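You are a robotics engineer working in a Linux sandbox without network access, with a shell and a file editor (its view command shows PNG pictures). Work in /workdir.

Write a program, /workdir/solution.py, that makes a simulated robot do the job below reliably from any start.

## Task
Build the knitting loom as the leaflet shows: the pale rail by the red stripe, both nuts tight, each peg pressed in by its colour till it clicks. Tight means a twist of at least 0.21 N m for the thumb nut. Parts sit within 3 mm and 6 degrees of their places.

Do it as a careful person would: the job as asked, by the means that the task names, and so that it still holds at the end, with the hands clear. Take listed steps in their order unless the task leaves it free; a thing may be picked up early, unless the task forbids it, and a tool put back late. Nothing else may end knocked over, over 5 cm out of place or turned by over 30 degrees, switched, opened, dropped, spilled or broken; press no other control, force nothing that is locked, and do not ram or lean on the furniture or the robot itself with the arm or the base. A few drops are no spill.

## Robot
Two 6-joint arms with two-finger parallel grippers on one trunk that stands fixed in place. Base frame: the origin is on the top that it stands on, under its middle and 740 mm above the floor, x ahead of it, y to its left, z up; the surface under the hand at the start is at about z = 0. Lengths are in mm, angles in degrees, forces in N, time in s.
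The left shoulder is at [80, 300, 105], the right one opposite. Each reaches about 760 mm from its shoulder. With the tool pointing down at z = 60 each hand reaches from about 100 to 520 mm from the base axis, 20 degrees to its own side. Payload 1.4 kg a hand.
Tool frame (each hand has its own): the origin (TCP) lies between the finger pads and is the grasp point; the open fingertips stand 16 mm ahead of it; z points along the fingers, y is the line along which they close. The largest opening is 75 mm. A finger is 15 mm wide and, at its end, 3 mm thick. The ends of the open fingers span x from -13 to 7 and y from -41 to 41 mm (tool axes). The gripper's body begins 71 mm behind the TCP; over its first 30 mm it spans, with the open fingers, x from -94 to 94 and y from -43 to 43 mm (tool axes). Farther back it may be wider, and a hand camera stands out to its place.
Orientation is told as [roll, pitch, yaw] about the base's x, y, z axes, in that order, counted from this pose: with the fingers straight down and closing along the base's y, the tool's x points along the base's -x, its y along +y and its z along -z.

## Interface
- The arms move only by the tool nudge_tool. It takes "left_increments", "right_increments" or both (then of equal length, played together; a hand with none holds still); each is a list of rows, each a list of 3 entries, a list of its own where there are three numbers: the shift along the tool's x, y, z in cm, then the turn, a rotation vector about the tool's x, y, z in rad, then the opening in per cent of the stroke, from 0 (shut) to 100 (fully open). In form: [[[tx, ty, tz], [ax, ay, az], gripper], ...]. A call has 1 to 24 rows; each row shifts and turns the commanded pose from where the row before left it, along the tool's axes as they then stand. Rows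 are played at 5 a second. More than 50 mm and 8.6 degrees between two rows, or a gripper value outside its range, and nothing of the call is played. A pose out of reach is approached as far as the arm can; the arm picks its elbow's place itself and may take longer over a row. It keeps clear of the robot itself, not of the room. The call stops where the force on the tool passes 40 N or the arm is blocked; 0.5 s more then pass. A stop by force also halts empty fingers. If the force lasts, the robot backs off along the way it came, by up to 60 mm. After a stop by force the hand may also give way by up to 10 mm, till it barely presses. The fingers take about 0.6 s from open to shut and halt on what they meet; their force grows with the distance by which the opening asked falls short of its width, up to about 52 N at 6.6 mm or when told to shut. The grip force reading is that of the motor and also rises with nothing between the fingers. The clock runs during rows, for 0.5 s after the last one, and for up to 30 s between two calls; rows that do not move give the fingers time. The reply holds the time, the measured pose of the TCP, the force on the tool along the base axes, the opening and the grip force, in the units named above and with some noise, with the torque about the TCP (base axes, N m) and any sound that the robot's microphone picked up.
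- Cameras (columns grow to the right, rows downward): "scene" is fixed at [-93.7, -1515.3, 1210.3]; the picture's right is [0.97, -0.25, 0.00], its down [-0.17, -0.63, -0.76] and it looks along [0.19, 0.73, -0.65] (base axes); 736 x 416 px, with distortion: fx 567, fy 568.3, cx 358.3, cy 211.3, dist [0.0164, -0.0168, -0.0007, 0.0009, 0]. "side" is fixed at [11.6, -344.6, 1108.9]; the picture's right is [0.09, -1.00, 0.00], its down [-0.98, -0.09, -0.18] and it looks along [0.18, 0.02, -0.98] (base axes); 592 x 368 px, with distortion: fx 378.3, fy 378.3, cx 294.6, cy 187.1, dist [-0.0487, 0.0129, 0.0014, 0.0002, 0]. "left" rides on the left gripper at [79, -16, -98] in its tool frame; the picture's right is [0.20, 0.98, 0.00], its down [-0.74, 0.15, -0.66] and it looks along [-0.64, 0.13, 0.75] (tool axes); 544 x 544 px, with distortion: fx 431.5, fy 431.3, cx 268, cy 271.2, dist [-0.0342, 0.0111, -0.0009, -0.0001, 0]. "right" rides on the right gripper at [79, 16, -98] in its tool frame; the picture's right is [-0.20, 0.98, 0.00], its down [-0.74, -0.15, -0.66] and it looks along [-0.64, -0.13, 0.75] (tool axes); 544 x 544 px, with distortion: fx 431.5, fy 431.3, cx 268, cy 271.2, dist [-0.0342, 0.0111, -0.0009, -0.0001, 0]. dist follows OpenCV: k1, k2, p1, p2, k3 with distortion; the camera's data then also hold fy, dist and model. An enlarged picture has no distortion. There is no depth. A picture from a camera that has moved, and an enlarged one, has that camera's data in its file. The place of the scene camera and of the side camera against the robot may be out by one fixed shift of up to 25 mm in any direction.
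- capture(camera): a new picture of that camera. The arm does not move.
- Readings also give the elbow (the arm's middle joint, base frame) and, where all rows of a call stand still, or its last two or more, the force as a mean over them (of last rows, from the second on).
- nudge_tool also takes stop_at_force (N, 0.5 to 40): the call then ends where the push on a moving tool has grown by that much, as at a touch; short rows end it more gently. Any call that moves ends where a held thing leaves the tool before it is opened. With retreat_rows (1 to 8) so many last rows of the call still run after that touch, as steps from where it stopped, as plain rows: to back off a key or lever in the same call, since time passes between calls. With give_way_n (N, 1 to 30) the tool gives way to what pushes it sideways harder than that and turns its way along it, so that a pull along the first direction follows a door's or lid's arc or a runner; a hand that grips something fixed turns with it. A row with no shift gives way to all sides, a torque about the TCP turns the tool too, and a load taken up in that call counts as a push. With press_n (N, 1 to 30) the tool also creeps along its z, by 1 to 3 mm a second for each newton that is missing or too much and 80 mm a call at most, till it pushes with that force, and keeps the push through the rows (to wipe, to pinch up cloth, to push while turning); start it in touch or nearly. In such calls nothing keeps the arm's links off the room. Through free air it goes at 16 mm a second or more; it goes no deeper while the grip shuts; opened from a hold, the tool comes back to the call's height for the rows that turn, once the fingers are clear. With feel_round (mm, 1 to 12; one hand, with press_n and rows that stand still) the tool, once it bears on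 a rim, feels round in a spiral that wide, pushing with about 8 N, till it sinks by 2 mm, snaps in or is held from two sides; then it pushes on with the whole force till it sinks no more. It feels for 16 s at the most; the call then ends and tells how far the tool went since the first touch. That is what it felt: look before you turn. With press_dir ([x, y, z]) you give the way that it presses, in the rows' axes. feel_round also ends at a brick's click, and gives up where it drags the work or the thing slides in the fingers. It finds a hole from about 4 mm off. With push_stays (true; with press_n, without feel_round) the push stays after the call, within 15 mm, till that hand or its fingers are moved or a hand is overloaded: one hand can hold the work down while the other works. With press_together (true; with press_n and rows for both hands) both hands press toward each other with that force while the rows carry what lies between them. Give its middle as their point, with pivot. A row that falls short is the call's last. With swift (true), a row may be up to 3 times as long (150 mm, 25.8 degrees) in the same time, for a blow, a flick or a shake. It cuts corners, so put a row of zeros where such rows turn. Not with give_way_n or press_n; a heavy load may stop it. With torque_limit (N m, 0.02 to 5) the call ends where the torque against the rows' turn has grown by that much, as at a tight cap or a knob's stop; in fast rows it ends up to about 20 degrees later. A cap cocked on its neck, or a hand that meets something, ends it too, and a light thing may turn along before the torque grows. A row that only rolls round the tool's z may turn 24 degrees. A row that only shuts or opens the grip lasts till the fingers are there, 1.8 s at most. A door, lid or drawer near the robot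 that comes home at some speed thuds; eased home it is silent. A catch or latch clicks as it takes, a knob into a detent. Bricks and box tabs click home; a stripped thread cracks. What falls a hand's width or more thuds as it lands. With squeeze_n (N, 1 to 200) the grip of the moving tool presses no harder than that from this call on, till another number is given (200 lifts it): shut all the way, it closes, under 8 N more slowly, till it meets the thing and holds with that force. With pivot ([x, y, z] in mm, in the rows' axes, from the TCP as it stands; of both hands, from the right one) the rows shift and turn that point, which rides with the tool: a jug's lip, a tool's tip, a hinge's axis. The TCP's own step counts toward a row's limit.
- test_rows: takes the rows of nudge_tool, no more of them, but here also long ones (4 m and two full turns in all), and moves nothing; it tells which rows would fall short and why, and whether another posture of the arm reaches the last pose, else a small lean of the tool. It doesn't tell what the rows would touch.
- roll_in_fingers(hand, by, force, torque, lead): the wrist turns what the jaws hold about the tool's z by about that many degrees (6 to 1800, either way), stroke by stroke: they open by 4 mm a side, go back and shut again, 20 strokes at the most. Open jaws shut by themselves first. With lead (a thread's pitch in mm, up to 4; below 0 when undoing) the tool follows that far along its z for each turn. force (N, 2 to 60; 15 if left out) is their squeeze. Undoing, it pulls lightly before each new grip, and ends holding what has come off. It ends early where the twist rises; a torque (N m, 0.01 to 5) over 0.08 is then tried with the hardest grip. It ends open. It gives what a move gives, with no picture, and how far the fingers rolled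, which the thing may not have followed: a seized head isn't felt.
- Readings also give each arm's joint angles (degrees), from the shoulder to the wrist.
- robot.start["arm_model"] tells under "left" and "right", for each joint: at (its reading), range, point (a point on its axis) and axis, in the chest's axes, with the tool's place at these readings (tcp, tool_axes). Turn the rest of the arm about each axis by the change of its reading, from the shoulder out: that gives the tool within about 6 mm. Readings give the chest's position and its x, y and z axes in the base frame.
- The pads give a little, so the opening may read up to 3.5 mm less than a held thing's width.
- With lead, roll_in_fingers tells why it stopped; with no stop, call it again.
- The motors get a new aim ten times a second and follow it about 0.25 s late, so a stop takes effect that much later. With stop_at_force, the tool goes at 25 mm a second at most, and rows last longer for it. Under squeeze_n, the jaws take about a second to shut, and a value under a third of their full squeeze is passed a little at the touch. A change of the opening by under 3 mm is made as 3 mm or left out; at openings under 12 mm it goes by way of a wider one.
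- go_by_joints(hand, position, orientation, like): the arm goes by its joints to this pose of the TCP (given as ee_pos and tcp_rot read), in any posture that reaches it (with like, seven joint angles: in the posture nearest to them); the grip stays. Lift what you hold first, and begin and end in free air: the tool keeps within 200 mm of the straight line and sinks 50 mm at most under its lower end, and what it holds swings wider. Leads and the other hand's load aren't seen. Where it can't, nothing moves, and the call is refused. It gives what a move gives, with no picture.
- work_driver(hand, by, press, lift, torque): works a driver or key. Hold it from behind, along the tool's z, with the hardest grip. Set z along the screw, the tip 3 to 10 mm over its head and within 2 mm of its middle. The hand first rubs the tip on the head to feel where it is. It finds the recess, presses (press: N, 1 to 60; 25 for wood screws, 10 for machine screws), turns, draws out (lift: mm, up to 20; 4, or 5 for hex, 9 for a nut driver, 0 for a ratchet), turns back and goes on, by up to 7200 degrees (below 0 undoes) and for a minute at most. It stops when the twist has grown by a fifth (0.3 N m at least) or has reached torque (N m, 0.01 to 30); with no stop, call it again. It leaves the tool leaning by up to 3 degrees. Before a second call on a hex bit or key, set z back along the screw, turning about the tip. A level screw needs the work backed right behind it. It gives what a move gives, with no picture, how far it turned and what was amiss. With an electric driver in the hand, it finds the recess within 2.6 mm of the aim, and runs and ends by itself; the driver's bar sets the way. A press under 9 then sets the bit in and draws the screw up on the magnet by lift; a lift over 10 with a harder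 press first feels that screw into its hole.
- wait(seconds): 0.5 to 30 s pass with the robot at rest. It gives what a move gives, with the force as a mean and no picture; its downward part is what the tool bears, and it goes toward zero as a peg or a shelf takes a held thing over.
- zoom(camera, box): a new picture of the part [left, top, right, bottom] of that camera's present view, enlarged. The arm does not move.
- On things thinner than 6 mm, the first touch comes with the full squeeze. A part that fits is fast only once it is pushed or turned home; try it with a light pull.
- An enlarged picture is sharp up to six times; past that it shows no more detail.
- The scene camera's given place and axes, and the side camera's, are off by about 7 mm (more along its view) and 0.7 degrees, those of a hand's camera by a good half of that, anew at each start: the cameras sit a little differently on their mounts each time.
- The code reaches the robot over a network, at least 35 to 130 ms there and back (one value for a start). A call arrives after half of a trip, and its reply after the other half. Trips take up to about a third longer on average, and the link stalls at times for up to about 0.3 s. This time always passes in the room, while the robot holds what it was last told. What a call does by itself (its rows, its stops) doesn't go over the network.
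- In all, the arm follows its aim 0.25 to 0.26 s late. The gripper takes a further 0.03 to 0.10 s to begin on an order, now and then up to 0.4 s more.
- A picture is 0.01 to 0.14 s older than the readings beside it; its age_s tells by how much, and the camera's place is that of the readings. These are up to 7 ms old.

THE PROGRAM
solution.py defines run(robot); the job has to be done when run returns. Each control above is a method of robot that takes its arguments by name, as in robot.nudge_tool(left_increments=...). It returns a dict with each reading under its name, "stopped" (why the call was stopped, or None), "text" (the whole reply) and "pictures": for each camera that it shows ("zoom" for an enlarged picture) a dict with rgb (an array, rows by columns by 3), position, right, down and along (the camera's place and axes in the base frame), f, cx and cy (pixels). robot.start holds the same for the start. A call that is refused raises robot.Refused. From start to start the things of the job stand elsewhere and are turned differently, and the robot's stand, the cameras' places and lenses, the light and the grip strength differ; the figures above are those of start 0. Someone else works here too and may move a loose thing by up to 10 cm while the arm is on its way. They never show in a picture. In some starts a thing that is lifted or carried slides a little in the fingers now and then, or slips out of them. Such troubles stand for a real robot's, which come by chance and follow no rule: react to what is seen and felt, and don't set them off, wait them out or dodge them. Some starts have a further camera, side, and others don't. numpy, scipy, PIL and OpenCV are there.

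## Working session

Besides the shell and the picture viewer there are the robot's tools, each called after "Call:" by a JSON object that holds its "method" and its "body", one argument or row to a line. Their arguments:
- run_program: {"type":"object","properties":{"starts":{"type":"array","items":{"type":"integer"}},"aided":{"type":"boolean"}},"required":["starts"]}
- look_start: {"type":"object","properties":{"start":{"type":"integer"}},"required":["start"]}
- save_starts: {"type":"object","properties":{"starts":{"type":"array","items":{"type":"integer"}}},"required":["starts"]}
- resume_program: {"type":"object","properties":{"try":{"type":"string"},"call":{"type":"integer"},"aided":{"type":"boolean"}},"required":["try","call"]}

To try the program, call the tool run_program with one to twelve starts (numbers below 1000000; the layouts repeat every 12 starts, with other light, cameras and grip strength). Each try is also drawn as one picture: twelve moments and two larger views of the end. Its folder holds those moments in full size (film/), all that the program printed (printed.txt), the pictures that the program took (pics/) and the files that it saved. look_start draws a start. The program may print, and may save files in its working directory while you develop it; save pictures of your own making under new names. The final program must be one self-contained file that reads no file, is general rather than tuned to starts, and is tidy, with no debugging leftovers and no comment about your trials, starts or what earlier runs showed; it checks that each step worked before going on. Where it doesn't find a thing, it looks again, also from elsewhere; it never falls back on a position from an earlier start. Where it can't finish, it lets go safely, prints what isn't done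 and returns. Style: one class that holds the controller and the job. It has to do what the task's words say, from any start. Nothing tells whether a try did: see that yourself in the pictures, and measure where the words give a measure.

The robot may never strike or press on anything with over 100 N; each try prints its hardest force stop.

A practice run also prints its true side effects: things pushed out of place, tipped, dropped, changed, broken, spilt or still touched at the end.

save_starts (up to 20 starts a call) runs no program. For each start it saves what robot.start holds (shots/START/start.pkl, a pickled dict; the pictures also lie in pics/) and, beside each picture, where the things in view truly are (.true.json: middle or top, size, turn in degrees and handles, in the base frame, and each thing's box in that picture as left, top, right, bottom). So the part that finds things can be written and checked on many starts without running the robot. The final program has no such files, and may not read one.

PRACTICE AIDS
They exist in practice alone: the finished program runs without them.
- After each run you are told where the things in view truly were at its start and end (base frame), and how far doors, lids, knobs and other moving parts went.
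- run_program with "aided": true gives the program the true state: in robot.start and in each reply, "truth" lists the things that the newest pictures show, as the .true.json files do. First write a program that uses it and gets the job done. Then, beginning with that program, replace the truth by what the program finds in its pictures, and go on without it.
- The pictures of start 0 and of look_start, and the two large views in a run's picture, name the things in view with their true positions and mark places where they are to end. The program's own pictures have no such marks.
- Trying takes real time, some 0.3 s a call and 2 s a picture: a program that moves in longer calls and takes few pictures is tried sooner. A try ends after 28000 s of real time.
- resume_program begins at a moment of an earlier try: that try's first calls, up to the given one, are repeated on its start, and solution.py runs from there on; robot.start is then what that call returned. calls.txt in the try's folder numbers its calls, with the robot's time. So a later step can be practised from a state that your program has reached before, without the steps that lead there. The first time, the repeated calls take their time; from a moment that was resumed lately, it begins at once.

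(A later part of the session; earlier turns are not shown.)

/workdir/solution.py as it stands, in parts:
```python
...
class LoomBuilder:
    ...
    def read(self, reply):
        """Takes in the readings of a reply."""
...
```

```bash
cd /workdir && sed -n 1000,1440p solution.py
```

```text
    def loosen(self, item, doubt):
        """Allows for the thing having moved by this much."""
        own = both(item.parent.pose[:3, :3].T) @ doubt
        self.covariance[item.slot, item.slot] += own @ own.T

    def causes(self, joints):
        """What each of the flaws is multiplied by in this posture."""
        return np.array([np.ones(6), weight_on_joints(posture(self.arm, joints)), np.ones(6)])

    def refresh(self):
        causes = self.causes(self.joints)
        state = posture(self.arm, self.joints + (self.flaws * causes).sum(0))
        self.wrist.pose, self.wrist.rates = self.foot.local @ state.tool, np.tile(state.rates, 3) * causes.ravel()
        for item in self.frames * 3:
            item.pose = item.parent.pose @ item.local

    def rates(self, item):
        """The thing's twist for a change of each number in the filter."""
        if item is self.table:
            return np.zeros((6, len(self.covariance)))
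        parent = self.foot if item is self.wrist else item.parent
        rates = lever(item.pose[:3, 3] - parent.pose[:3, 3]) @ self.rates(parent)
        if item is self.wrist:
            rates[:, :FLAWS.size] = item.rates
        else:
            rates[:, item.slot] = both(parent.pose[:3, :3])
        return rates

    def rates_in_view(self, item):
        return self.rates(item) - lever(item.pose[:3, 3] - self.camera.pose[:3, 3]) @ self.rates(self.camera)

    def doubt_in_view(self, item):
        rates = self.rates_in_view(item)
        return 1.5 * np.linalg.cholesky(rates @ self.covariance @ rates.T + spread(0.3, 0.3, 0.1, 0.1) ** 2)

    def weigh(self, item, sighting):
        """What the fit of one thing means for the filter, and how surprising it is."""
        rates, sight = self.rates_in_view(item), np.r_[item.pose[:3, 3] - self.camera.pose[:3, 3], 0, 0, 0]
        shared = self.covariance @ rates.T
        unsure = rates @ shared + spread(0.1, 0.1, 0.04, 0.03) ** 2 + 0.001 ** 2 * np.outer(sight, sight)
        trust = np.linalg.inv(np.eye(6) + sighting.information @ unsure)
        pull = trust @ (sighting.pull + sighting.information @ twist_between(item.pose, sighting.pose))
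        return shared, trust, pull, pull @ unsure @ pull

    def learn(self, item, sighting):
        """Corrects the filter by the fit of one thing; a surprise is put down to something having moved."""
        surprise = self.weigh(item, sighting)[-1]
        if surprise > 25 and item is not self.hand:
            moved = item
            while moved.seat and not moved.parent.seen:
                moved = moved.parent
            self.loosen(moved, spread(4, 0, 0, 2) if moved.parent is self.table else spread(1.5, 1.5, 2, 1))
        shared, trust, pull, _ = self.weigh(item, sighting)
        gain, change = shared @ trust, shared @ pull
        self.covariance -= gain @ sighting.information @ shared.T
        self.covariance = (self.covariance + self.covariance.T) / 2
        self.flaws += change[:FLAWS.size].reshape(FLAWS.shape)
        for frame in self.frames:
            frame.local = twisted(frame.local, change[frame.slot])
        self.refresh()

    def read(self, reply):
        """Takes in the readings of a reply."""
        joints = joints_at(self.arm, tool_of(reply), np.array(reply["right_joint angles"])[JOINTS])
        kept, rest = np.exp(-norm(joints - self.joints) / 40), slice(FLAWS.size - 6, FLAWS.size)
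        self.flaws[-1] *= kept
        self.covariance[rest] *= kept
        self.covariance[:, rest] *= kept
        self.covariance[rest, rest] += (1 - kept ** 2) * np.diag(FLAW_DOUBTS[-1] ** 2)
        self.reply, self.joints, self.width, self.push = reply, joints, reply["right_width"], reply["right_force"][2]
        self.hand.shape = hand_shape(self.width)
        self.refresh()

    def all_of(self, *kinds):
        return [item for item in self.things if item.kind in kinds]

    def besides(self, *items):
        return [other for other in [self.hand, *self.things] if all(other is not item for item in items)]

    def obstacles(self, *spared):
        return [self.fixtures, *self.besides(self.hand, self.held, *spared)]

    # ------------------------------------------------------------ looking

    def track(self, view, item):
        """Looks for a thing where it should be: True if it is there, False if not, None if hidden."""
        view.camera = self.camera.pose
        others, doubt = self.besides(item), self.doubt_in_view(item)
        sighting = fit(view, item, others, doubt)
        if sighting.count >= 40 and 0.2 < sighting.share < 0.95 and item.parent is self.table:
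            slid = drilled_guesses(view, item.kind, 0) if item.kind in RAILS else []
            for twin in [frame for frame in slid if overlap(thing(item.kind, frame), item)] + twins_of(item):
                rival = fit(view, thing(item.kind, twin), others, doubt + spread(2, 0, 0, 1))
                if convincing(rival) and rival.share > max(sighting.share + 0.04, 0.75) and lead_of(view, rival, sighting) > 20:
                    self.tie(item, self.table, twin, LAID)
                    sighting = rival
        lost = item.missed and item.parent is self.table
        if convincing(sighting) or (sighting.count >= 25 and sighting.share > 0.55 and not lost):
            self.learn(item, sighting)
            item.missed = 0
            return True
        return False if sighting.count >= 50 and sighting.share < 0.4 else None

    def discover(self, view, kind, fallen):
        """Adds the things of this kind that lie in the view, or moves those there that are not where they were."""
        view.camera = self.camera.pose
        doubt = spread(3, 1, 0.5, 4) if self.all_of("stand") else spread(6, 6, 3, 3)
        sure = [item for item in self.things if item.seen or (item.seen is None and item.kind != kind)]
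        for sighting in detect(view, kind, [self.hand, *sure], doubt, fallen):
            found = sighting.item
            if any(item.kind == kind and overlap(found, item) for item in sure):
                continue
            strays = [item for item in self.all_of(kind) if not item.seen and item.parent is self.table]
            full = len(self.all_of(kind)) >= COUNT[kind]
            strays = ([item for item in strays if overlap(found, item)]
                      or [item for item in strays if distance(item, found) < 20 + 130 * max(full, item.missed)])
            if strays:
                found = min(strays, key=lambda item: distance(item, sighting.item) - 100 * item.missed)
                about = level((0, 0, 0), 180 * (kind == "holder" and found.pose[:, 0] @ sighting.pose[:, 0] < 0))
                sighting.pose = sighting.pose @ about
                self.tie(found, self.table, sighting.item.pose @ about, sighting.doubt)
            elif full:
                continue
            else:
                self.things.append(self.follow(found, self.table, sighting.doubt))
            self.learn(found, sighting)
            found.seen, found.missed = True, 0
            if fallen:
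                break

    def forget(self, item):
        self.things = [other for other in self.things if other is not item and other.parent is not item]

    def discover_standing(self, view, parent):
        """Adds the pegs that stand in the holes of the holder."""
        for seat, colour in product(HOLES[parent.kind], PEGS):
            if any(item.parent is parent and item.seat == seat for item in self.things):
                continue
            view.camera = self.camera.pose
            peg = thing(colour, parent.pose @ pose(at=(*seat, HEIGHT[parent.kind] - PEG_SPIGOT)))
            pixels = project(view, place(peg.pose, np.outer([16, 30, 52], EZ)))
            if in_picture(view, pixels).all() and likeness(colours_at(view, pixels[None]), colour).mean() > 0.6:
                sighting = fit(view, peg, self.besides(), IN_HOLE + spread(0.5, 0.5, 0, 0))
                if sighting.count >= 35 and sighting.share > 0.75:
                    self.things.append(self.follow(peg, parent, IN_HOLE))
                    peg.seat, peg.seen = seat, self.track(view, peg)

    def study(self, view, kinds=()):
        """Checks all known things against a view and searches it for more of these kinds."""
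        view.mirages = self.mirages
        for item in sorted(self.things, key=lambda item: -item.shape[0].radius):
            item.seen = self.track(view, item)
            item.missed += item.seen is False
        for item in self.things:
            if item.seen and item.seat and item.parent.seen is None:
                item.parent.seen = True
        lost = {item.kind for item in self.things if item.missed and item.parent is self.table}
        kinds = [kind for kind in COUNT if kind in kinds or kind in lost]
        for kind in kinds:
            if kind in PEGS:
                for holder in self.all_of("holder"):
                    self.discover_standing(view, holder)
            if sum(bool(item.seen) for item in self.all_of(kind)) < COUNT[kind]:
                self.discover(view, kind, fallen=kind in lost or self.searches > 0)

    def picture(self, close=None):
        """A new picture of the hand's camera; with close, enlarged round that point."""
        if close is None:
            return developed(self.robot.capture(camera="right")["pictures"]["right"], self.grey)
        self.lens.camera = self.camera.pose
        middle = np.clip(project(self.lens, close), 110, self.lens.size - 110).astype(int)
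        reply = self.robot.zoom(camera="right", box=np.r_[middle - 110, middle + 110].tolist())
        return developed(reply["pictures"]["zoom"], self.grey)

    def look(self, kinds=(), close=None):
        view = self.picture(close)
        self.study(view, kinds)
        return view

    def survey(self):
        """Looks all round; learns the arm's errors, where the kit lies and where other things stand."""
        views = []
        for joints in VIEWS:
            self.travel(self.hand_at(joints))
            views.append(self.picture())
            views[-1].reply = self.reply
        self.track(views[-1], self.hand)
        for kinds, view in product((["stand"], ["holder", *RAILS, "bar", "nut"], PEGS), views):
            self.read(view.reply)
            self.study(view, kinds)
        cells = []
        for view in views:
            self.read(view.reply)
            cells.append(bare_table_in(view, [self.fixtures, *self.besides()]))
        shown, bare = np.any(cells, axis=0)
        self.clutter = clutter_gaps(shown & ~bare, self.things)

    def shows(self, hand, points, things):
        """Which of these points the camera would see among the things, with the hand at this pose."""
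        self.lens.camera = hand @ self.camera.local
        return in_sight(self.lens, points, things, 30)

    def search(self, kind, found, near):
        """Looks for things of a kind until found() holds, always from where most unseen table near this place shows."""
        spots = TABLE[::4, ::4].reshape(-1, 3) + 9 * EZ
        spots = spots[norm(spots - self.arm.points[0], axis=1) < 620]
        worth, lookouts = 0.01 + np.exp(-norm(spots - near, axis=1) / 60), []
        for bearing, bend, roll in product(range(-80, 81, 16), (TUCKED, NEAR, FAR), range(-108, 109, 36)):
            hand = self.hand_at(np.array([bearing * (1 - 0.04 * (self.searches % 4)), *bend[:4], roll]))
            sight = self.shows(hand, spots, [thing("hand", hand, self.hand.shape), *self.obstacles()])
            lookouts.append((hand, sight * np.minimum(330 / norm(spots - self.lens.camera[:3, 3], axis=1), 1) ** 2))
        for _ in range(30):
            hand, sight = lookouts.pop(np.argmax([sight @ worth for _, sight in lookouts]))
            if self.room(hand, STROKE, self.obstacles()).min() > 15 and not self.hindrance([hand]):
                self.travel(hand)
                self.look([kind])
                if found():
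                    return True
                worth *= 1 - 0.75 * sight
        self.searches += 1
        return False

    # ------------------------------------------------------------ moving

    def hand_at(self, joints):
        """Where the hand truly is when the joints read like this."""
        true = joints + (self.flaws * self.causes(joints)).sum(0)
        return self.foot.pose @ posture(self.arm, true).tool @ self.hand.local

    def joints_for(self, hand, near=None, margin=4):
        """The joint readings that truly put the hand at this pose, or None if it is out of reach."""
        joints = true = joints_at(self.arm, inverse(self.foot.pose) @ hand @ inverse(self.hand.local), near)
        if true is None:
            return None
        for _ in range(2):
            joints = true - (self.flaws * self.causes(joints)).sum(0)
        low, high = self.arm.limits
        return joints if (joints > low + margin).all() and (joints < high - margin).all() else None

    def reach(self, hand, near=None):
        joints = self.joints_for(hand, near, 0)
        if joints is None:
            raise RuntimeError("a pose is out of reach")
        return joints

    def command_for(self, joints):
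        return posture(self.arm, np.clip(joints + self.lead, *self.arm.limits)).tool

    def rows_for(self, path):
        return rows_through([self.sent, *map(self.command_for, path)], self.opening)

    def left_joints(self):
        return np.array(self.reply["left_joint angles"])[JOINTS]

    def make_way(self):
        """Folds the left arm up, out of the right one's way."""
        arm = arm_of(self.robot.start, "left")
        tools = [posture(arm, joints).tool for joints in np.linspace(self.left_joints(), FOLDED, 25)]
        self.read(self.robot.nudge_tool(left_increments=rows_through(tools, STROKE)))

    def play(self, path, **options):
        """Sends the arm through these joint angles, five a second."""
        for first in range(0, len(path), 24):
            part = path[first:first + 24]
            self.read(self.robot.nudge_tool(right_increments=self.rows_for(part), **options))
            self.aim, self.sent = part[-1], self.command_for(part[-1])
            self.heard += self.reply["text"]
            if self.reply["stopped"] or "out of reach" in self.reply["text"]:
                self.aim, self.sent = self.joints, tool_of(self.reply)
                raise RuntimeError(self.reply["stopped"] or "the arm fell short of a pose")

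    def hindrance(self, hands, opening=None):
        """The risk that the robot itself keeps the arm from these poses; it is asked with the fingers so open."""
        if opening and not self.held and not -4 < self.opening - opening < 20:
            self.set_fingers(opening)
        for margin, risk in ((8, 0), (3, DETOUR)):
            beside = [shifted(hand, margin * way) for hand in hands[:2] for way in (EX, EY, -EX, -EY)]
            goals = [self.joints_for(hand, margin=0) for hand in beside + hands]
            if all(goal is not None for goal in goals):
                ends = [np.r_[np.clip(joints[0], -70, 70), AFIELD] for joints in (self.aim, goals[0])]
                rows = self.rows_for([*np.linspace(*ends, 4), self.raised(goals[0], 130), *goals])
                if "would meet" not in self.robot.test_rows(right_increments=rows)["text"]:
                    return risk
        return np.inf

    def between(self, start, end, pace=1.0):
        """Even steps from one posture to another, short enough for a row each."""
        tools = [posture(self.arm, joints).tool for joints in np.linspace(start, end, 5)]
        twists = np.array([twist_between(*pair) for pair in zip(tools, tools[1:])])
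        rows = 4 * max(norm(twists[:, :3], axis=1).max() / 40, norm(twists[:, 3:], axis=1).max() / 0.135) / pace
        return list(np.linspace(start, end, 1 + int(np.ceil(rows)))[1:])

    def raised(self, joints, height):
        """The posture with the hand lifted to this height; it tips outward only where the wrist is at its end."""
        lifted, state = joints.copy(), posture(self.arm, joints)
        goal = state.points[3] + EZ * max(height - state.tool[2, 3], 0)
        for _ in range(6):
            rates = np.radians(np.cross(state.axes[1:3], state.points[3] - state.points[1:3]).T)
            lifted[1:3] += np.clip(np.linalg.lstsq(rates, goal - state.points[3], rcond=0.1)[0], -15, 15)
            state = posture(self.arm, lifted)
        lifted[3] = min(joints[1:4].sum() - lifted[1:3].sum(), max(joints[3], 86))
        return lifted

    def rise(self, by):
        self.play(self.between(self.aim, self.raised(self.aim, min(self.hand.pose[2, 3] + by, 150)), 0.3))

    def clutter_gap(self, points):
        cells = np.clip((points - TABLE[0, 0])[:, :2] / CELL, 0, np.array(self.clutter.shape) - 1).astype(int)
        return np.maximum(self.clutter[tuple(cells.T)], points[:, 2] - CLUTTER_TOP).min()

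    def room(self, hand, opening, others, carried=None):
        """The gaps that the hand at this pose, with the points that it carries, keeps from these things and clutter."""
        points = hand_skin(round(opening)) if carried is None else np.vstack([hand_skin(round(opening)), carried])
        points = place(hand, points)
        return np.array([clearance(points, others, min(30, 8 + points[:, 2].min())), self.clutter_gap(points)])

    def wrist_room(self, joints):
        """The gap that the motor which juts out of the wrist keeps from everything."""
        state = posture(self.arm, joints)
        motor = state.points[4:5] - 30 * state.axes[4]
        return min(clearance(motor, self.obstacles(), 70), self.clutter_gap(motor + 40 * EZ)) - 40

    def carried(self):
        return place(self.held.local, thing_skin(self.held.kind)) if self.held else None

    def travel(self, hand):
        """Takes the hand to a pose in free air by the lowest way that has room."""
        goal, carried, opening = self.reach(hand), self.carried(), max(self.opening, self.width)

        def room(joints):
            return np.r_[self.room(self.hand_at(joints), opening, self.obstacles(), carried), self.wrist_room(joints)]

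        needed, ways = np.minimum(18, np.minimum(room(self.aim), room(goal)) - 2), []
        for height in range(40, 221, 10 if self.held else 20):
            start, end = self.raised(self.aim, height), self.raised(goal, height)
            least = np.min([needed, *map(room, self.between(start, end, 0.5))], axis=0)
            ways.append(((needed - least) @ (1, 0.1, 0.1) + height / 100, start, end))
            if (least >= needed).all():
                break
        _, start, end = min(ways, key=lambda way: way[0])
        pace = 0.6 if self.held else 1
        path = [self.aim, *self.between(self.aim, start, 0.7 * pace), *self.between(start, end, pace),
                *self.between(end, goal, 0.7 * pace)]
        self.lead = np.zeros(6)
        self.play([*path[1:-1], (path[-2:][0] + 3 * goal) / 4, goal, goal])
        self.sent = self.command_for((goal + self.joints) / 2)

    def line(self, hand, speed=60):
        """Moves the hand straight to a pose, at this many mm a second."""
        start, path = self.hand_at(self.aim), [self.aim]
        twist = twist_between(start, hand)
        rows = 1 + int(max(5 * norm(twist[:3]) / speed, norm(twist[3:]) / 0.12))
        for row in range(rows):
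            path.append(self.reach(twisted(start, twist * (row + 1) / rows), path[-1]))
        self.lead = np.clip(self.lead + 3 * (path[-1] - path[0]) * DRAG, -DRAG, DRAG)
        self.play(path[1:])

    def settle(self, hand, point=(0, 0, 0), tolerance=0.7):
        """Shakes the friction out of the joints until this point of the tool is where the pose puts it."""
        self.lead = np.zeros(6)
        for trust in (1, 0.6, 0.5, 0.4, 0.4, 0.4):
            goal = self.reach(hand, self.aim)
            self.play(self.between(self.aim, goal, 0.5)[:-1] + [goal + STICTION * swing for swing in WIGGLE])
            self.sent = self.command_for(goal + trust * (self.joints - goal))
            if norm((place(self.hand.pose, point) - place(hand, point)) * (1, 1, 0.6)) < tolerance:
                break

    def relax(self):
        """Takes the command back to where the arm is, so that it presses on nothing."""
        self.lead = np.zeros(6)
        self.play(self.between(self.aim, self.joints, 0.5))

    def set_fingers(self, opening, squeeze=200):
        self.opening = opening
        self.play([self.aim] * 2, squeeze_n=squeeze)

    def creep(self, hand):
        """A short straight move, after which the command makes up for what the moving joints missed."""
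        before = self.aim
        self.line(hand, 20)
        moving = np.clip(abs(self.aim - before) / 0.5, 0, 1)
        self.sent = self.command_for(self.aim + 0.7 * moving * (self.joints - self.aim))

    # ------------------------------------------------------------ choosing how

    def strain(self, hands, roll=0):
        """How awkward the worst of these poses is: by the wrist's roll, a stretched elbow and a cramped wrist."""
        worst, joints = 0, None
        for hand in hands:
            joints = self.joints_for(hand, joints)
            if joints is None or joints[2] < 33:
                return np.inf
            cramp = max(18 - self.wrist_room(joints), 0) ** 2 / 30
            worst = max(worst, ((joints[5] - roll) / 100) ** 2 + max(50 - joints[2], 0) / 6 + cramp)
        return worst

    def risk(self, item, grip, others):
        """How risky a grip is among these things; it also settles how far the fingers open for it."""
        strain = self.strain([hand_on(item, grip, back) for back in (0, HOVER)])
        if strain == np.inf:
            return strain
        choices = []
        for play in (7, 5, 3.5, 2.5):
            rooms = [self.room(hand_on(item, grip, back), grip.width + 2 * play, others) for back in (0, 8, 20)]
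            choices.append((min(play, np.min(rooms, axis=0)[0]), play))
            if choices[-1][0] > play - 1:
                break
        gap, play = max(choices, key=lambda choice: choice[0] + choice[1] / 5)
        grip.opening = grip.width + 2 * play
        gap = min(gap, self.room(hand_on(item, grip, HOVER), STROKE, others)[0] - 4,
                  *(self.room(hand_on(item, grip), grip.width + rest, others)[0] for rest in (0, play)))
        if gap < -np.clip(self.mishaps - 1, 1, 4):
            return np.inf
        spot = place(item.pose, [grip.spot]) + 5 * EZ
        hidden = sum(not self.shows(hand_on(item, grip, back), spot, others)[0] for back in (HOVER, 22))
        return grip.cost + strain + 2 * hidden + 0.5 * max(5.5 - gap, 0) ** 2 + max(25 - rooms[0][1], 0) ** 2 / 60

    def best_grip(self, items, others, direct=False):
        """The least risky way to take one of these parts from among the other things."""
        options = [(DETOUR * (not grip.direct) + min(item.missed, 3) + lies(item)
                    + 3 * sum(alike(grip, failed) for failed in item.tried), item, grip)
                   for item in items for grip in grips_for(item) if grip.direct or not direct]
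        best = Record(risk=np.inf, item=None, grip=None)
        for extra, item, grip in sorted(options, key=lambda option: option[0] + option[2].cost):
            if extra + grip.cost < best.risk - 0.1:
                risk = extra + self.risk(item, grip, [other for other in others if other is not item])
                if risk < best.risk:
                    risk += self.hindrance([hand_on(item, grip, back) for back in (HOVER, -3)], grip.opening)
                if risk < best.risk:
                    best = Record(risk=risk, item=item, grip=grip)
        return best

    def best_pick(self, kind):
        """What to take next and how: a part of this kind, unless another has to be laid aside first.

        That is one which the growing loom would hem in, or one which hems in the part that is needed.
        """
        stand, others = self.all_of("stand")[0], self.obstacles()
        small = [item for item in self.loose("bar", "nut", *PEGS) if not item.seat and len(item.tried) < 3]
        for item in small:
            if clearance(middle_of(item)[None], [stand], 90) < 90:
```

```bash
cd /workdir && sed -n 1441,1910p solution.py
```

```text
                later = self.best_grip([item], [*others, *finished_loom(stand)])
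                now = self.best_grip([item], others) if later.risk > HARD else later
                if now.risk < later.risk - DETOUR:
                    return now
        wanted = self.best_grip(self.loose(kind), others)
        for item in small if wanted.risk > HARD else []:
            if item.kind != kind and any(distance(item, part) < 90 for part in self.loose(kind)):
                aside = self.best_grip([item], others)
                if aside.risk + self.best_grip(self.loose(kind), self.obstacles(item)).risk < wanted.risk:
                    return aside
        return wanted

    def best_seating(self, step, parent):
        """Which way round the held part goes to its place."""
        def risk(goal):
            hands = [self.hand_over(goal, height) for height in (0, step.entry + 25)]
            gap = self.room(hands[0], self.width + 12, self.obstacles())[0]
            return self.strain(hands, -70 * (step.kind == "nut")) + max(6 - gap, 0) / 2

        return min((goal_of(step, parent, heading) for heading in step.headings), key=risk)

    def laying_poses(self):
        """The hand's poses that set its part down at the origin: as it is, or so that a tipped one rolls on."""
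        def lowest(hand, points):
            return place(hand, points)[:, 2].min()

        item, carried, fingers, hands = self.held, self.carried(), hand_skin(round(self.width)), [self.hand.pose]
        if tipped(item):
            axis = self.hand.pose[:3, 1] if item.kind == "nut" else item.pose[:3, 0]
            hands = [pose(turn_about(axis, angle)) @ self.hand.pose for angle in range(-90, 91, 2)]
            hands = [hand for hand in hands if hand[2, 2] < -0.46 and lowest(hand, fingers) > lowest(hand, carried) + 1]
            best = max((hand @ item.local)[2, 2] for hand in hands)
            hands = [hand for hand in (hands[0], hands[-1]) if (hand @ item.local)[2, 2] > best - 0.1]
        return [shifted(hand, -np.r_[middle_of(thing(item.kind, hand @ item.local))[:2],
                                     min(lowest(hand, carried), lowest(hand, fingers) - 1)]) for hand in hands]

    def best_resting_place(self):
        """The hand's pose that lays the held part on free table, where it is easy to take again."""
        item, carried, poses = self.held, self.carried(), self.laying_poses()
        fine = 3 if item.kind in RAILS else 1
        spots = [place(level((*self.arm.points[0, :2], 0), bearing), EX * reach)
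                 for bearing in range(-80, 81, 8) for reach in range(210, 421, 30 // fine)]
        others = self.obstacles()
        if item.kind not in RAILS:
            others += [part for stand in self.all_of("stand") for part in finished_loom(stand)]
        best = Record(risk=np.inf, hand=None)
        for spot in sorted(spots, key=lambda spot: norm(spot - middle_of(item))):
            way = norm(spot - middle_of(item)) / 100
            if way + 1.5 > best.risk or clearance(spot[None] + 5 * EZ, others, 50) < 35:
                continue
            for heading, centred in product(range(0, 360, 20 // fine), poses):
                hand = level(spot, heading) @ centred
                if clearance(place(hand, carried[::fine]), others) < 18:
                    continue
                hands = [hand @ pose(at=-HOVER * EZ), hand]
                risk = way + self.strain(hands)
                if risk < best.risk:
                    rooms = np.min([self.room(hand, self.width + play, others, carried) for play in (0, 14)], axis=0)
                    risk += np.maximum((8, 20) - rooms, 0) @ (1.5, 1)
                if risk < min(best.risk, HARD):
                    laid = thing(item.kind, resting(item.kind, hand @ item.local))
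                    risk += self.best_grip([laid], others, not tipped(laid)).risk - lies(laid) - DETOUR * tipped(laid)
                    if risk < best.risk and not self.hindrance(hands):
                        best = Record(risk=risk, hand=hand)
        if best.hand is None:
            raise RuntimeError("there is no free place on the table")
        return best.hand

    def swivel_way(self, lane):
        """The hand's poses that hook the held peg's tip under a rail and lift its head till it hangs."""
        stand, head = self.all_of("stand")[0], place(self.held.local, EZ * PEG_HEAD)
        lowest = 12 - PEG_HEAD * self.held.local[2, 2]
        return [stand.pose @ lane @ pose(facing(90, lean), (0, PIN_Y + 13 + away, max(height, lowest))) @ pose(at=-head)
                for away, height, lean in SWIVEL]

    def best_lane(self):
        """Where along the rails, and on which side, the held peg is stood up."""
        def risk(lane):
            way, others = self.swivel_way(lane), self.obstacles()
            gaps = np.min([self.room(hand, self.width, others, self.carried()) for hand in way[:2]]
                          + [self.room(hand, self.width, others) for hand in way[2:-3]], axis=0)
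            return (self.strain(way) + np.maximum((9, 20) - gaps, 0) @ (1, 0.1)
                    + max(2 - self.room(way[-2], self.width, others)[0], 0) + norm((way[0] - self.hand.pose)[:3, 3]) / 300)

        for lane in sorted((level((x, 0, 0), side) for x in range(-80, 81, 20) for side in (0, 180)), key=risk):
            if not self.hindrance(self.swivel_way(lane)):
                return lane
        raise RuntimeError("there is no room to stand a peg up")

    # ------------------------------------------------------------ handling parts

    def confirm(self, item, close):
        """Makes sure that a part still lies where it did; if it doesn't, finds it and calls for a new plan."""
        marks = np.outer((0, 50), EX if item.kind in SLABS else EZ)
        before = place(item.pose, marks)
        self.look()
        seen = item.seen
        if close or not seen:
            self.look(close=middle_of(item))
        seen = seen or item.seen
        if not seen:
            if item.parent is not self.table and item.parent.seen:
                self.tie(item, self.table, item.pose, ON_TABLE)
            self.distrust(item)
        if abs(place(item.pose, marks) - before).max() > 7:
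            item.tried = []
            raise RuntimeError(f"a {item.kind} part has moved")
        if not seen:
            raise RuntimeError(f"a {item.kind} part doesn't show from close by")

    def distrust(self, item):
        """Stops relying on where a part was thought to be, and looks for it."""
        if item.missed:
            self.mirages.append(thing(item.kind, item.pose))
        item.missed += 1
        self.rise(20)
        self.find(item)

    def find(self, item):
        if not self.search(item.kind, lambda: item.seen, middle_of(item)):
            self.forget(item)

    def check_hold(self, close=None):
        """Looks how the held part sits in the fingers."""
        for doubt in (spread(0.2, 0.2, 0.4, 0.2), spread(3, 3, 5, 2), spread(7, 5, 14, 4)):
            self.loosen(self.held, lever(self.held.pose[:3, 3] - place(self.hand.pose, EZ * GRIP_DEPTH)) @ doubt)
            self.look(close=close)
            if self.held.seen:
                return
        raise RuntimeError("the held part doesn't show in the fingers")

    def slant(self):
        """By how many degrees the held part's top is tipped forward from the line of the fingers."""
        return heading_of(-self.held.local[[2, 0], 2])

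    def well_held(self):
        """Whether the held part can be built in from the way that it sits in the fingers."""
        item, spot = self.held, EZ * (PEG_HEAD if self.held.kind in PEGS else NUT_GRIP)
        off_pads = norm(place(item.local, spot) - EZ * GRIP_DEPTH)
        if item.kind in PEGS:
            return -10 < self.slant() < 98 and off_pads < 6
        return item.local[2, 2] < -0.99 and (item.kind in SLABS or off_pads < 3.5)

    def grasp(self, choice):
        item, grip = choice.item, choice.grip
        if item is None:
            raise RuntimeError("the fingers can't get at a part")
        item.tried.append(grip)
        hover = hand_on(item, grip, HOVER)
        roomy = all(self.room(hand, STROKE, [])[1] > 20 for hand in (self.hand.pose, hover))
        self.opening = STROKE if roomy and not self.hindrance([hover], STROKE) else grip.opening
        self.travel(hover)
        self.confirm(item, close=True)
        self.set_fingers(grip.opening)
        above = 28 if item.kind in RAILS else 22
        self.line(hand_on(item, grip, above))
        self.settle(hand_on(item, grip, above), tolerance=1.2)
        self.confirm(item, close=False)
        self.creep(hand_on(item, grip, above - 6))
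        free = self.push
        self.creep(hand_on(item, grip, 4))
        if self.push < free + 8:
            self.line(hand_on(item, grip), 20)
        if self.push > free + 8 and (self.hand.pose - hand_on(item, grip))[2, 3] > 3:
            raise RuntimeError(f"the fingers met something beside a {item.kind} part")
        self.set_fingers(0)
        if abs(self.width - grip.width + 0.8) > 3:
            raise RuntimeError(f"the fingers missed a {item.kind} part")
        self.held, self.mishaps, item.tried = item, 0, []
        spot = place(item.pose, grip.spot)
        self.tie(item, self.hand, level(spot, grip.skew) @ shifted(item.pose, -spot), spread(1.5, 0.7, 2, 3))

    def pick(self, kind):
        choice, parts = self.best_pick(kind), self.loose(kind)
        if choice.item is None:
            self.distrust(parts[self.mishaps % len(parts)])
        self.grasp(choice)
        self.line(self.hand_at(self.aim) @ pose(at=-30 * EZ))
        self.check_hold()

    def let_go(self, parent, frame, doubt, seat=None):
        """Opens the fingers; the part that they held now rests on parent."""
        item = self.held
        self.set_fingers(min(self.width + 12, STROKE))
        self.held = None
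        self.tie(item, parent, frame, doubt, seat)

    def withdraw(self):
        self.line(self.hand_at(self.aim) @ pose(at=-32 * EZ))
        self.look()

    def put_down(self):
        hand, item = self.best_resting_place(), self.held
        self.travel(shifted(hand, 25 * EZ))
        self.line(shifted(hand, 8 * EZ))
        self.creep(shifted(hand, 4 * EZ))
        self.creep(hand)
        self.let_go(self.table, resting(item.kind, item.pose), LAID)
        self.withdraw()

    def stand_peg_up(self):
        """Swivels the held peg between the fingertips from lying to hanging, against the edge of a rail."""
        lane, peg = self.best_lane(), self.held
        self.travel(self.swivel_way(lane)[0])
        self.check_hold()
        way, head = self.swivel_way(lane), place(peg.local, EZ * PEG_HEAD)
        self.line(way[1])
        self.set_fingers(0, 8)
        for hand in way[2:]:
            self.line(hand, 40)
        self.set_fingers(0)
        self.tie(peg, self.hand, pose(at=place(self.hand.pose, head) - EZ * PEG_HEAD),
                 lever(-EZ * PEG_HEAD) @ spread(1.5, 1, 5, 0))
        self.check_hold()

    def hand_over(self, goal, height):
        """The hand's pose that holds its part this far above the goal."""
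        return shifted(goal.parent.pose @ goal.local, EZ * height) @ inverse(self.held.local)

    def height_over(self, goal):
        return (self.held.pose - goal.parent.pose @ goal.local)[2, 3]

    def thread_on(self, step, goal):
        """Lowers the held part from close above its pins or its hole, and tells whether they took."""
        self.check_hold(close=self.held.pose[:3, 3])
        self.settle(self.hand_over(goal, step.entry + 7), self.held.local[:3, 3], 0.9)
        for above in (4, 1.2):
            self.creep(self.hand_over(goal, step.entry + above))
        free = self.push
        for depth in (2.2, 4.5):
            if self.push < free + 5:
                self.line(self.hand_over(goal, step.entry - depth), 15)
        on_rim = step.kind in PEGS and self.push > free + 8
        return self.height_over(goal) < step.entry - 2 - 0.7 * (step.kind == "nut") and not on_rim

    def clicked(self):
        return self.heard.rfind("snap") > self.heard.rfind("pop")

    def press_home(self, goal):
        """Pushes the held peg down, with its head kept over the hole, till it clicks."""
        aside = np.zeros(3)
        for height in np.arange(self.height_over(goal) - 2, -16, -1.5):
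            astray = place(self.held.pose - goal.parent.pose @ goal.local, EZ * PEG_HEAD) * (1, 1, 0)
            aside -= np.clip(0.7 * astray, -2, 2)
            self.line(shifted(self.hand_over(goal, height), aside), 20)
            if self.clicked() or norm(astray) > 4 or self.push > PRESS_LIMIT - 14 * (self.height_over(goal) > 6):
                break

    def seat(self, step, parent):
        """Sets the held part on its pins, on its stud or into its hole; further tries spiral outward."""
        item, goal = self.held, self.best_seating(step, parent)
        self.travel(self.hand_over(goal, step.entry + 22))
        self.confirm(self.all_of("stand")[0], close=False)
        if not item.seen:
            self.check_hold()
        centred = goal.local
        for attempt in range(12):
            goal.local = shifted(centred, turn_about(EZ, 137.5 * attempt)[0] * 0.55 * np.sqrt(max(attempt - 1, 0)))
            self.line(self.hand_over(goal, step.entry + 8), 40)
            self.settle(self.hand_over(goal, step.entry + 8), item.local[:3, 3], 2)
            self.check_hold()
            if not self.well_held():
                raise RuntimeError(f"the {step.name} has slid in the fingers")
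            if self.thread_on(step, goal):
                break
        else:
            raise RuntimeError(f"the {step.name} doesn't go into its place")
        if step.kind == "nut":
            self.start_nut(step, goal)
        else:
            self.push_down(step, goal)

    def leave(self, step, goal):
        seat = pose(goal.local[:3, :3], (*step.seat, step.height + max(self.height_over(goal), 0)))
        self.let_go(goal.parent, goal.parent.pose @ seat, spread(0.4, 1.2, 0.5 + (step.kind in PEGS), 0.3), step.seat)

    def push_down(self, step, goal):
        """Pushes the held part all the way into its place, lets go and checks that it is home."""
        item, self.heard = self.held, ""
        with suppress(RuntimeError):
            if step.kind in PEGS:
                self.press_home(goal)
            else:
                self.line(self.hand_over(goal, -1.5), 25)
        self.relax()
        if not self.clicked() and (step.kind in PEGS or self.height_over(goal) > 2):
            self.check_hold()
            *aside, height = (item.pose - goal.parent.pose @ goal.local)[:3, 3]
            if height > (step.entry - 4 if step.kind in PEGS else 4) or norm(aside) > 3:
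                raise RuntimeError(f"the {step.name} has missed its place")
        self.leave(step, goal)
        self.withdraw()
        item.fast = self.clicked() if step.kind in PEGS else self.sits(item, step)

    def sits(self, item, step):
        """Whether the last view showed the part upright in its place."""
        return bool(item.seen) and norm(item.local[:3, 3] - (*step.seat, step.height)) < 2.5 and item.local[2, 2] > 0.997

    def push_again(self, item, step):
        """Takes a new grip on a part that is in its place but not home."""
        goal = goal_of(step, item.parent, heading_of(item.local[:3, 0]))
        self.grasp(self.best_grip([item], self.obstacles(), direct=True))
        self.push_down(step, goal)
        item.fast = item.fast or self.sits(item, step)

    # ------------------------------------------------------------ nuts

    def roll_at(self, nut):
        """How far the hand is turned clockwise from facing away from the arm's foot."""
        return wrapped(heading_of(nut.pose[:3, 3] - self.arm.points[0]) - heading_of(-self.hand_at(self.aim)[:3, 0]))

    def hand_round(self, nut, roll, sunk=0.0):
        bearing = heading_of(nut.pose[:3, 3] - self.arm.points[0])
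        return pose(facing(bearing - roll), nut.pose[:3, 3] + EZ * (NUT_GRIP + GRIP_DEPTH - sunk))

    def turn_nut(self, nut, start, end, push=0):
        """Turns the hand about the stud and gives the twist that the wrist then reports."""
        path = [self.aim]
        for roll in np.linspace(start, end, 2 + int(abs(end - start) / 20))[1:]:
            path.append(self.reach(self.hand_round(nut, roll, push + PITCH * (roll + SWEEP) / 360), path[-1]))
        self.lead = np.zeros(6)
        self.play(path[1:] + path[-1:], swift=True)
        return self.reply["right_torque"][2]

    def start_nut(self, step, goal):
        """Gives the held nut its first turn under a light push, and lets go if it has sunk onto the thread."""
        nut = self.held
        push = (self.hand_round(nut, 0) - self.hand_over(goal, THREAD_START - 1))[2, 3]
        with suppress(RuntimeError):
            self.turn_nut(nut, self.roll_at(nut), SWEEP, push)
        if self.height_over(goal) > THREAD_START + 2:
            raise RuntimeError(f"the {step.name} hasn't caught its thread")
        self.leave(step, goal)

    def straddle(self, nut):
        """Brings the open fingers down on both sides of a nut on its stud."""
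        self.opening = NUT_OPENING
        self.travel(self.hand_round(nut, 0, -35))
        self.confirm(nut.parent, close=False)
        self.settle(self.hand_round(nut, 0, -20), tolerance=1.2)
        self.line(self.hand_round(nut, 0), 30)

    def tighten(self, nut, step):
        """Runs the nut down in quick strokes, then turns it on by feel until it is tight."""
        if norm(self.hand.pose[:3, 3] - self.hand_round(nut, 0)[:3, 3]) > 12:
            self.straddle(nut)
        idle, twists = [], [0, 0]
        for _ in range(24):
            self.turn_nut(nut, self.roll_at(nut), -SWEEP)
            self.look(close=middle_of(nut))
            gap = nut.local[2, 3] - step.height
            quick = gap > PITCH and nut.seen and max(twists) < 0.12
            if norm(self.hand.pose[:3, 3] - self.hand_round(nut, -SWEEP)[:3, 3]) > 2 or not quick:
                self.settle(self.hand_round(nut, -SWEEP), tolerance=1.2)
            self.set_fingers(0, 20 if quick else 200)
            if self.width < 20:
                self.lose(nut)
                raise RuntimeError(f"the {step.name} has come off its stud")
            if quick:
                idle.append(self.turn_nut(nut, -SWEEP, SWEEP))
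            else:
                nut.fast = self.feel_tight(nut, min(np.median(idle or [0.1]), 0.2), twists) and abs(gap) < 3
            self.set_fingers(NUT_OPENING)
            sunk = shifted(nut.pose, -EZ * np.clip(gap, 0, PITCH * SWEEP / 180))
            self.tie(nut, nut.parent, sunk, spread(0.2, 0.5, 0.3, 0), nut.seat)
            if nut.fast:
                break
        self.withdraw()

    def feel_tight(self, nut, idle, twists):
        """One slow stroke, in steps that shrink as the twists grow. Tells whether the nut got tight."""
        roll, first = -SWEEP, len(twists)
        while roll < SWEEP:
            stride = np.clip(50 * (TIGHT - twists[-1]), 1.5, 15 if max(twists[:first]) < 0.1 else 5)
            twists.append(self.turn_nut(nut, roll, min(roll + stride, SWEEP)) - idle)
            roll += stride
            if min(twists[-2:]) > TIGHT or sum(twist > 0.85 * TIGHT for twist in twists[first:]) > 7:
                break
        self.turn_nut(nut, self.roll_at(nut), self.roll_at(nut) - 2.5)
        return np.mean(twists[-3:]) > 0.85 * TIGHT

    # ------------------------------------------------------------ the job

    def parent_of(self, step):
        if not self.all_of(step.on) and not self.search(step.on, lambda: self.all_of(step.on), self.hand.pose[:3, 3]):
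            raise RuntimeError(f"the {step.on} is nowhere to be seen")
        return self.all_of(step.on)[0]

    def part_in(self, step):
        """The part that sits in this step's place, if any."""
        return next((item for item in self.all_of(step.kind)
                     if item.seat == step.seat and item.parent.kind == step.on), None)

    def loose(self, *kinds):
        return [item for item in self.all_of(*kinds) if item.parent.kind in ("table", "holder")]

    def advance(self, step):
        """Does the next thing that this step needs."""
        parent, item = self.parent_of(step), self.part_in(step)
        if self.held and (self.held.kind != step.kind or self.mishaps > 2 or not self.well_held()):
            self.put_down()
        elif self.held and self.slant() > 22:
            self.stand_peg_up()
        elif self.held:
            self.seat(step, parent)
        elif item and step.kind == "nut":
            self.tighten(item, step)
        elif item:
            self.push_again(item, step)
        elif self.loose(step.kind):
            self.pick(step.kind)
        elif not self.search(step.kind, lambda: self.loose(step.kind), parent.pose[:3, 3]):
            raise RuntimeError(f"the {step.name} is nowhere to be seen")

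    def lose(self, item):
        """The part has fallen, and should lie somewhere below where it was."""
        self.tie(item, self.table, resting(item.kind, item.pose), ON_TABLE)
        item.missed = 1

    def recover(self):
        """Gets the hand clear after something went wrong, and looks for what it may have lost."""
        self.play([self.aim] * 3)
        lost = self.held if self.width < 8 else None
        self.mishaps += 1
        if lost:
            self.held = None
            self.lose(lost)
        if not self.held:
            self.set_fingers(self.opening or min(self.width + 12, STROKE))
        self.rise(35)
        if lost:
            self.opening = STROKE
            self.find(lost)

    def done(self, step):
        return bool(self.part_in(step) and self.part_in(step).fast)

    def persist(self, action, achieved, tries=36):
        """Repeats an action until its aim is achieved, and recovers from whatever goes wrong on the way."""
        troubled = False
        for _ in range(tries):
            if achieved() and not troubled:
                break
            try:
                (self.recover if troubled else action)()
                troubled = False
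            except (RuntimeError, self.robot.Refused) as trouble:
                troubled, self.trouble = True, trouble
        return achieved()

    def retire(self):
        """Lays down what the hand still holds and takes it clear of the work."""
        if self.held:
            self.put_down()
        self.travel(self.hand_at(HOME))

    def build(self):
        self.persist(self.make_way, lambda: norm(self.left_joints() - FOLDED) < 20, 2)
        self.persist(self.survey, lambda: self.things, 4)
        for step in leaflet():
            if not self.persist(lambda: self.advance(step), lambda: self.done(step)):
                break
        self.persist(self.retire, lambda: not self.held and norm(self.joints - HOME) < 10, 8)
        undone = [step.name for step in leaflet() if not self.done(step)]
        print(f"Not done: {', '.join(undone)}. The last trouble: {self.trouble}." if undone else "The loom is built.")


def run(robot):
    LoomBuilder(robot).build()
```

```bash
cd /workdir && awk 'length>120 {print FILENAME":"FNR": "length": "$0}' src/*.py | grep -v "# DEV$"; cat dev/ed.py; python3 - <<'P'
import ast,re,collections
s=open('/workdir/solution.py').read()
t=ast.parse(s)
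names=collections.Counter(re.findall(r'[A-Za-z_]\w*',s))
defs=[]
for n in ast.walk(t):
    if isinstance(n,(ast.FunctionDef,ast.ClassDef)): defs.append(n.name)
for n in t.body:
    if isinstance(n,ast.Assign):
        defs+= [x.id for tt in n.targets for x in ast.walk(tt) if isinstance(x,ast.Name)]
    if isinstance(n,(ast.Import,ast.ImportFrom)): defs+=[a.asname or a.name for a in n.names]
print('unused',[d for d in defs if names[d]<2])
for f in ast.walk(t):
    if isinstance(f,ast.FunctionDef):
        st={x.id for x in ast.walk(f) if isinstance(x,ast.Name) and isinstance(x.ctx,ast.Store)}|{a.arg for a in f.args.args}
        ld={x.id for x in ast.walk(f) if isinstance(x,ast.Name) and isinstance(x.ctx,ast.Load)}
        u=st-ld-{'_'}
        if u: print(f.name,u)
attrs_s={x.attr for x in ast.walk(t) if isinstance(x,ast.Attribute) and isinstance(x.ctx,ast.Store)}
attrs_l={x.attr for x in ast.walk(t) if isinstance(x,ast.Attribute) and isinstance(x.ctx,ast.Load)}
print(attrs_s-attrs_l)
P
```

```text
src/a_geo.py:375: 122:         pieces += [lathe([(0, 55), (145, 55)], "robot", x, y), box((x - 37, x + 37), (y - 100, y + 100), (0, 8), "robot")]
src/a_geo.py:383: 123:         for a, b in {tuple(sorted(pair)) for face in ConvexHull(piece.points).simplices for pair in combinations(face, 2)}:
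src/a_geo.py:384: 132:             points.append(np.linspace(piece.points[a], piece.points[b], 2 + int(norm(piece.points[a] - piece.points[b]) / spacing)))
src/b_vis.py:33: 122:     return Record(rgb=straight, holes=holes_in(straight), f=f, centre=centre, size=np.array(rgb.shape[1::-1]), mirages=[])
src/b_vis.py:191: 121:         mass = np.maximum(change - 0.6 * change[rows, peak, None], 0) * (abs(offsets - offsets[peak, None]) < 1.6) + 1e-9
src/b_vis.py:201: 125:     holes, distrust = good[np.isin(stuff, ("hole", "bore"))], 0.1 * min(sum(coincide(trial, old) for old in view.mirages), 3)
src/b_vis.py:204: 121:         _, met, owner = first_hits(view.camera[:3, 3], rays_through(view, np.mean(view.holes, axis=1)), [trial, *others])
src/b_vis.py:306: 122:         if wood.get(kind, 1) > 0.3 and 3 < radii.min() and radii.max() < 7 and norm(points[0] - view.camera[:3, 3]) < 560:
src/b_vis.py:308: 126:             weights.append(1 if kind in RAILS or max(wood.values()) < 0.8 else 0.6 * (kind == "bar"))  # steel may mirror wood
src/b_vis.py:347: 125:                 yield rolled(kind, first + (RAIL_LENGTH / 2 + 8) * unit(last - first), heading_of(last - first), roll, floor)
src/b_vis.py:362: 124:             propped = (askew(frame) or not borne) and floor < 20 and clearance(place(frame, thing_skin(kind)), supports) < 5
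src/b_vis.py:394: 122:         if not any(12 < distance(rival.item, best.item) < room and rival.support > 0.93 * best.support for rival in fits):
src/c_est.py:148: 128:                 if convincing(rival) and rival.share > max(sighting.share + 0.04, 0.75) and lead_of(view, rival, sighting) > 20:
src/e_plan.py:142: 123:                     + max(2 - self.room(way[-2], self.width, others)[0], 0) + norm((way[0] - self.hand.pose)[:3, 3]) / 300)
src/f_job.py:220: 121:         return bool(item.seen) and norm(item.local[:3, 3] - (*step.seat, step.height)) < 2.5 and item.local[2, 2] > 0.997
def sub(f,*pairs):
    p=f'/workdir/src/{f}.py' if '/' not in f else f;s=open(p).read()
    for a,b in zip(pairs[::2],pairs[1::2]):
        if isinstance(a,tuple):
            i=s.index(a[0]);j=s.index(a[1],i+1) if a[1] else len(s);s=s[:i]+b+s[j:]
        else:
            assert s.count(a)==1,(f,a,s.count(a));s=s.replace(a,b)
    open(p,'w').write(s)
unused ['__init__']
sits {'self'}
set()
```

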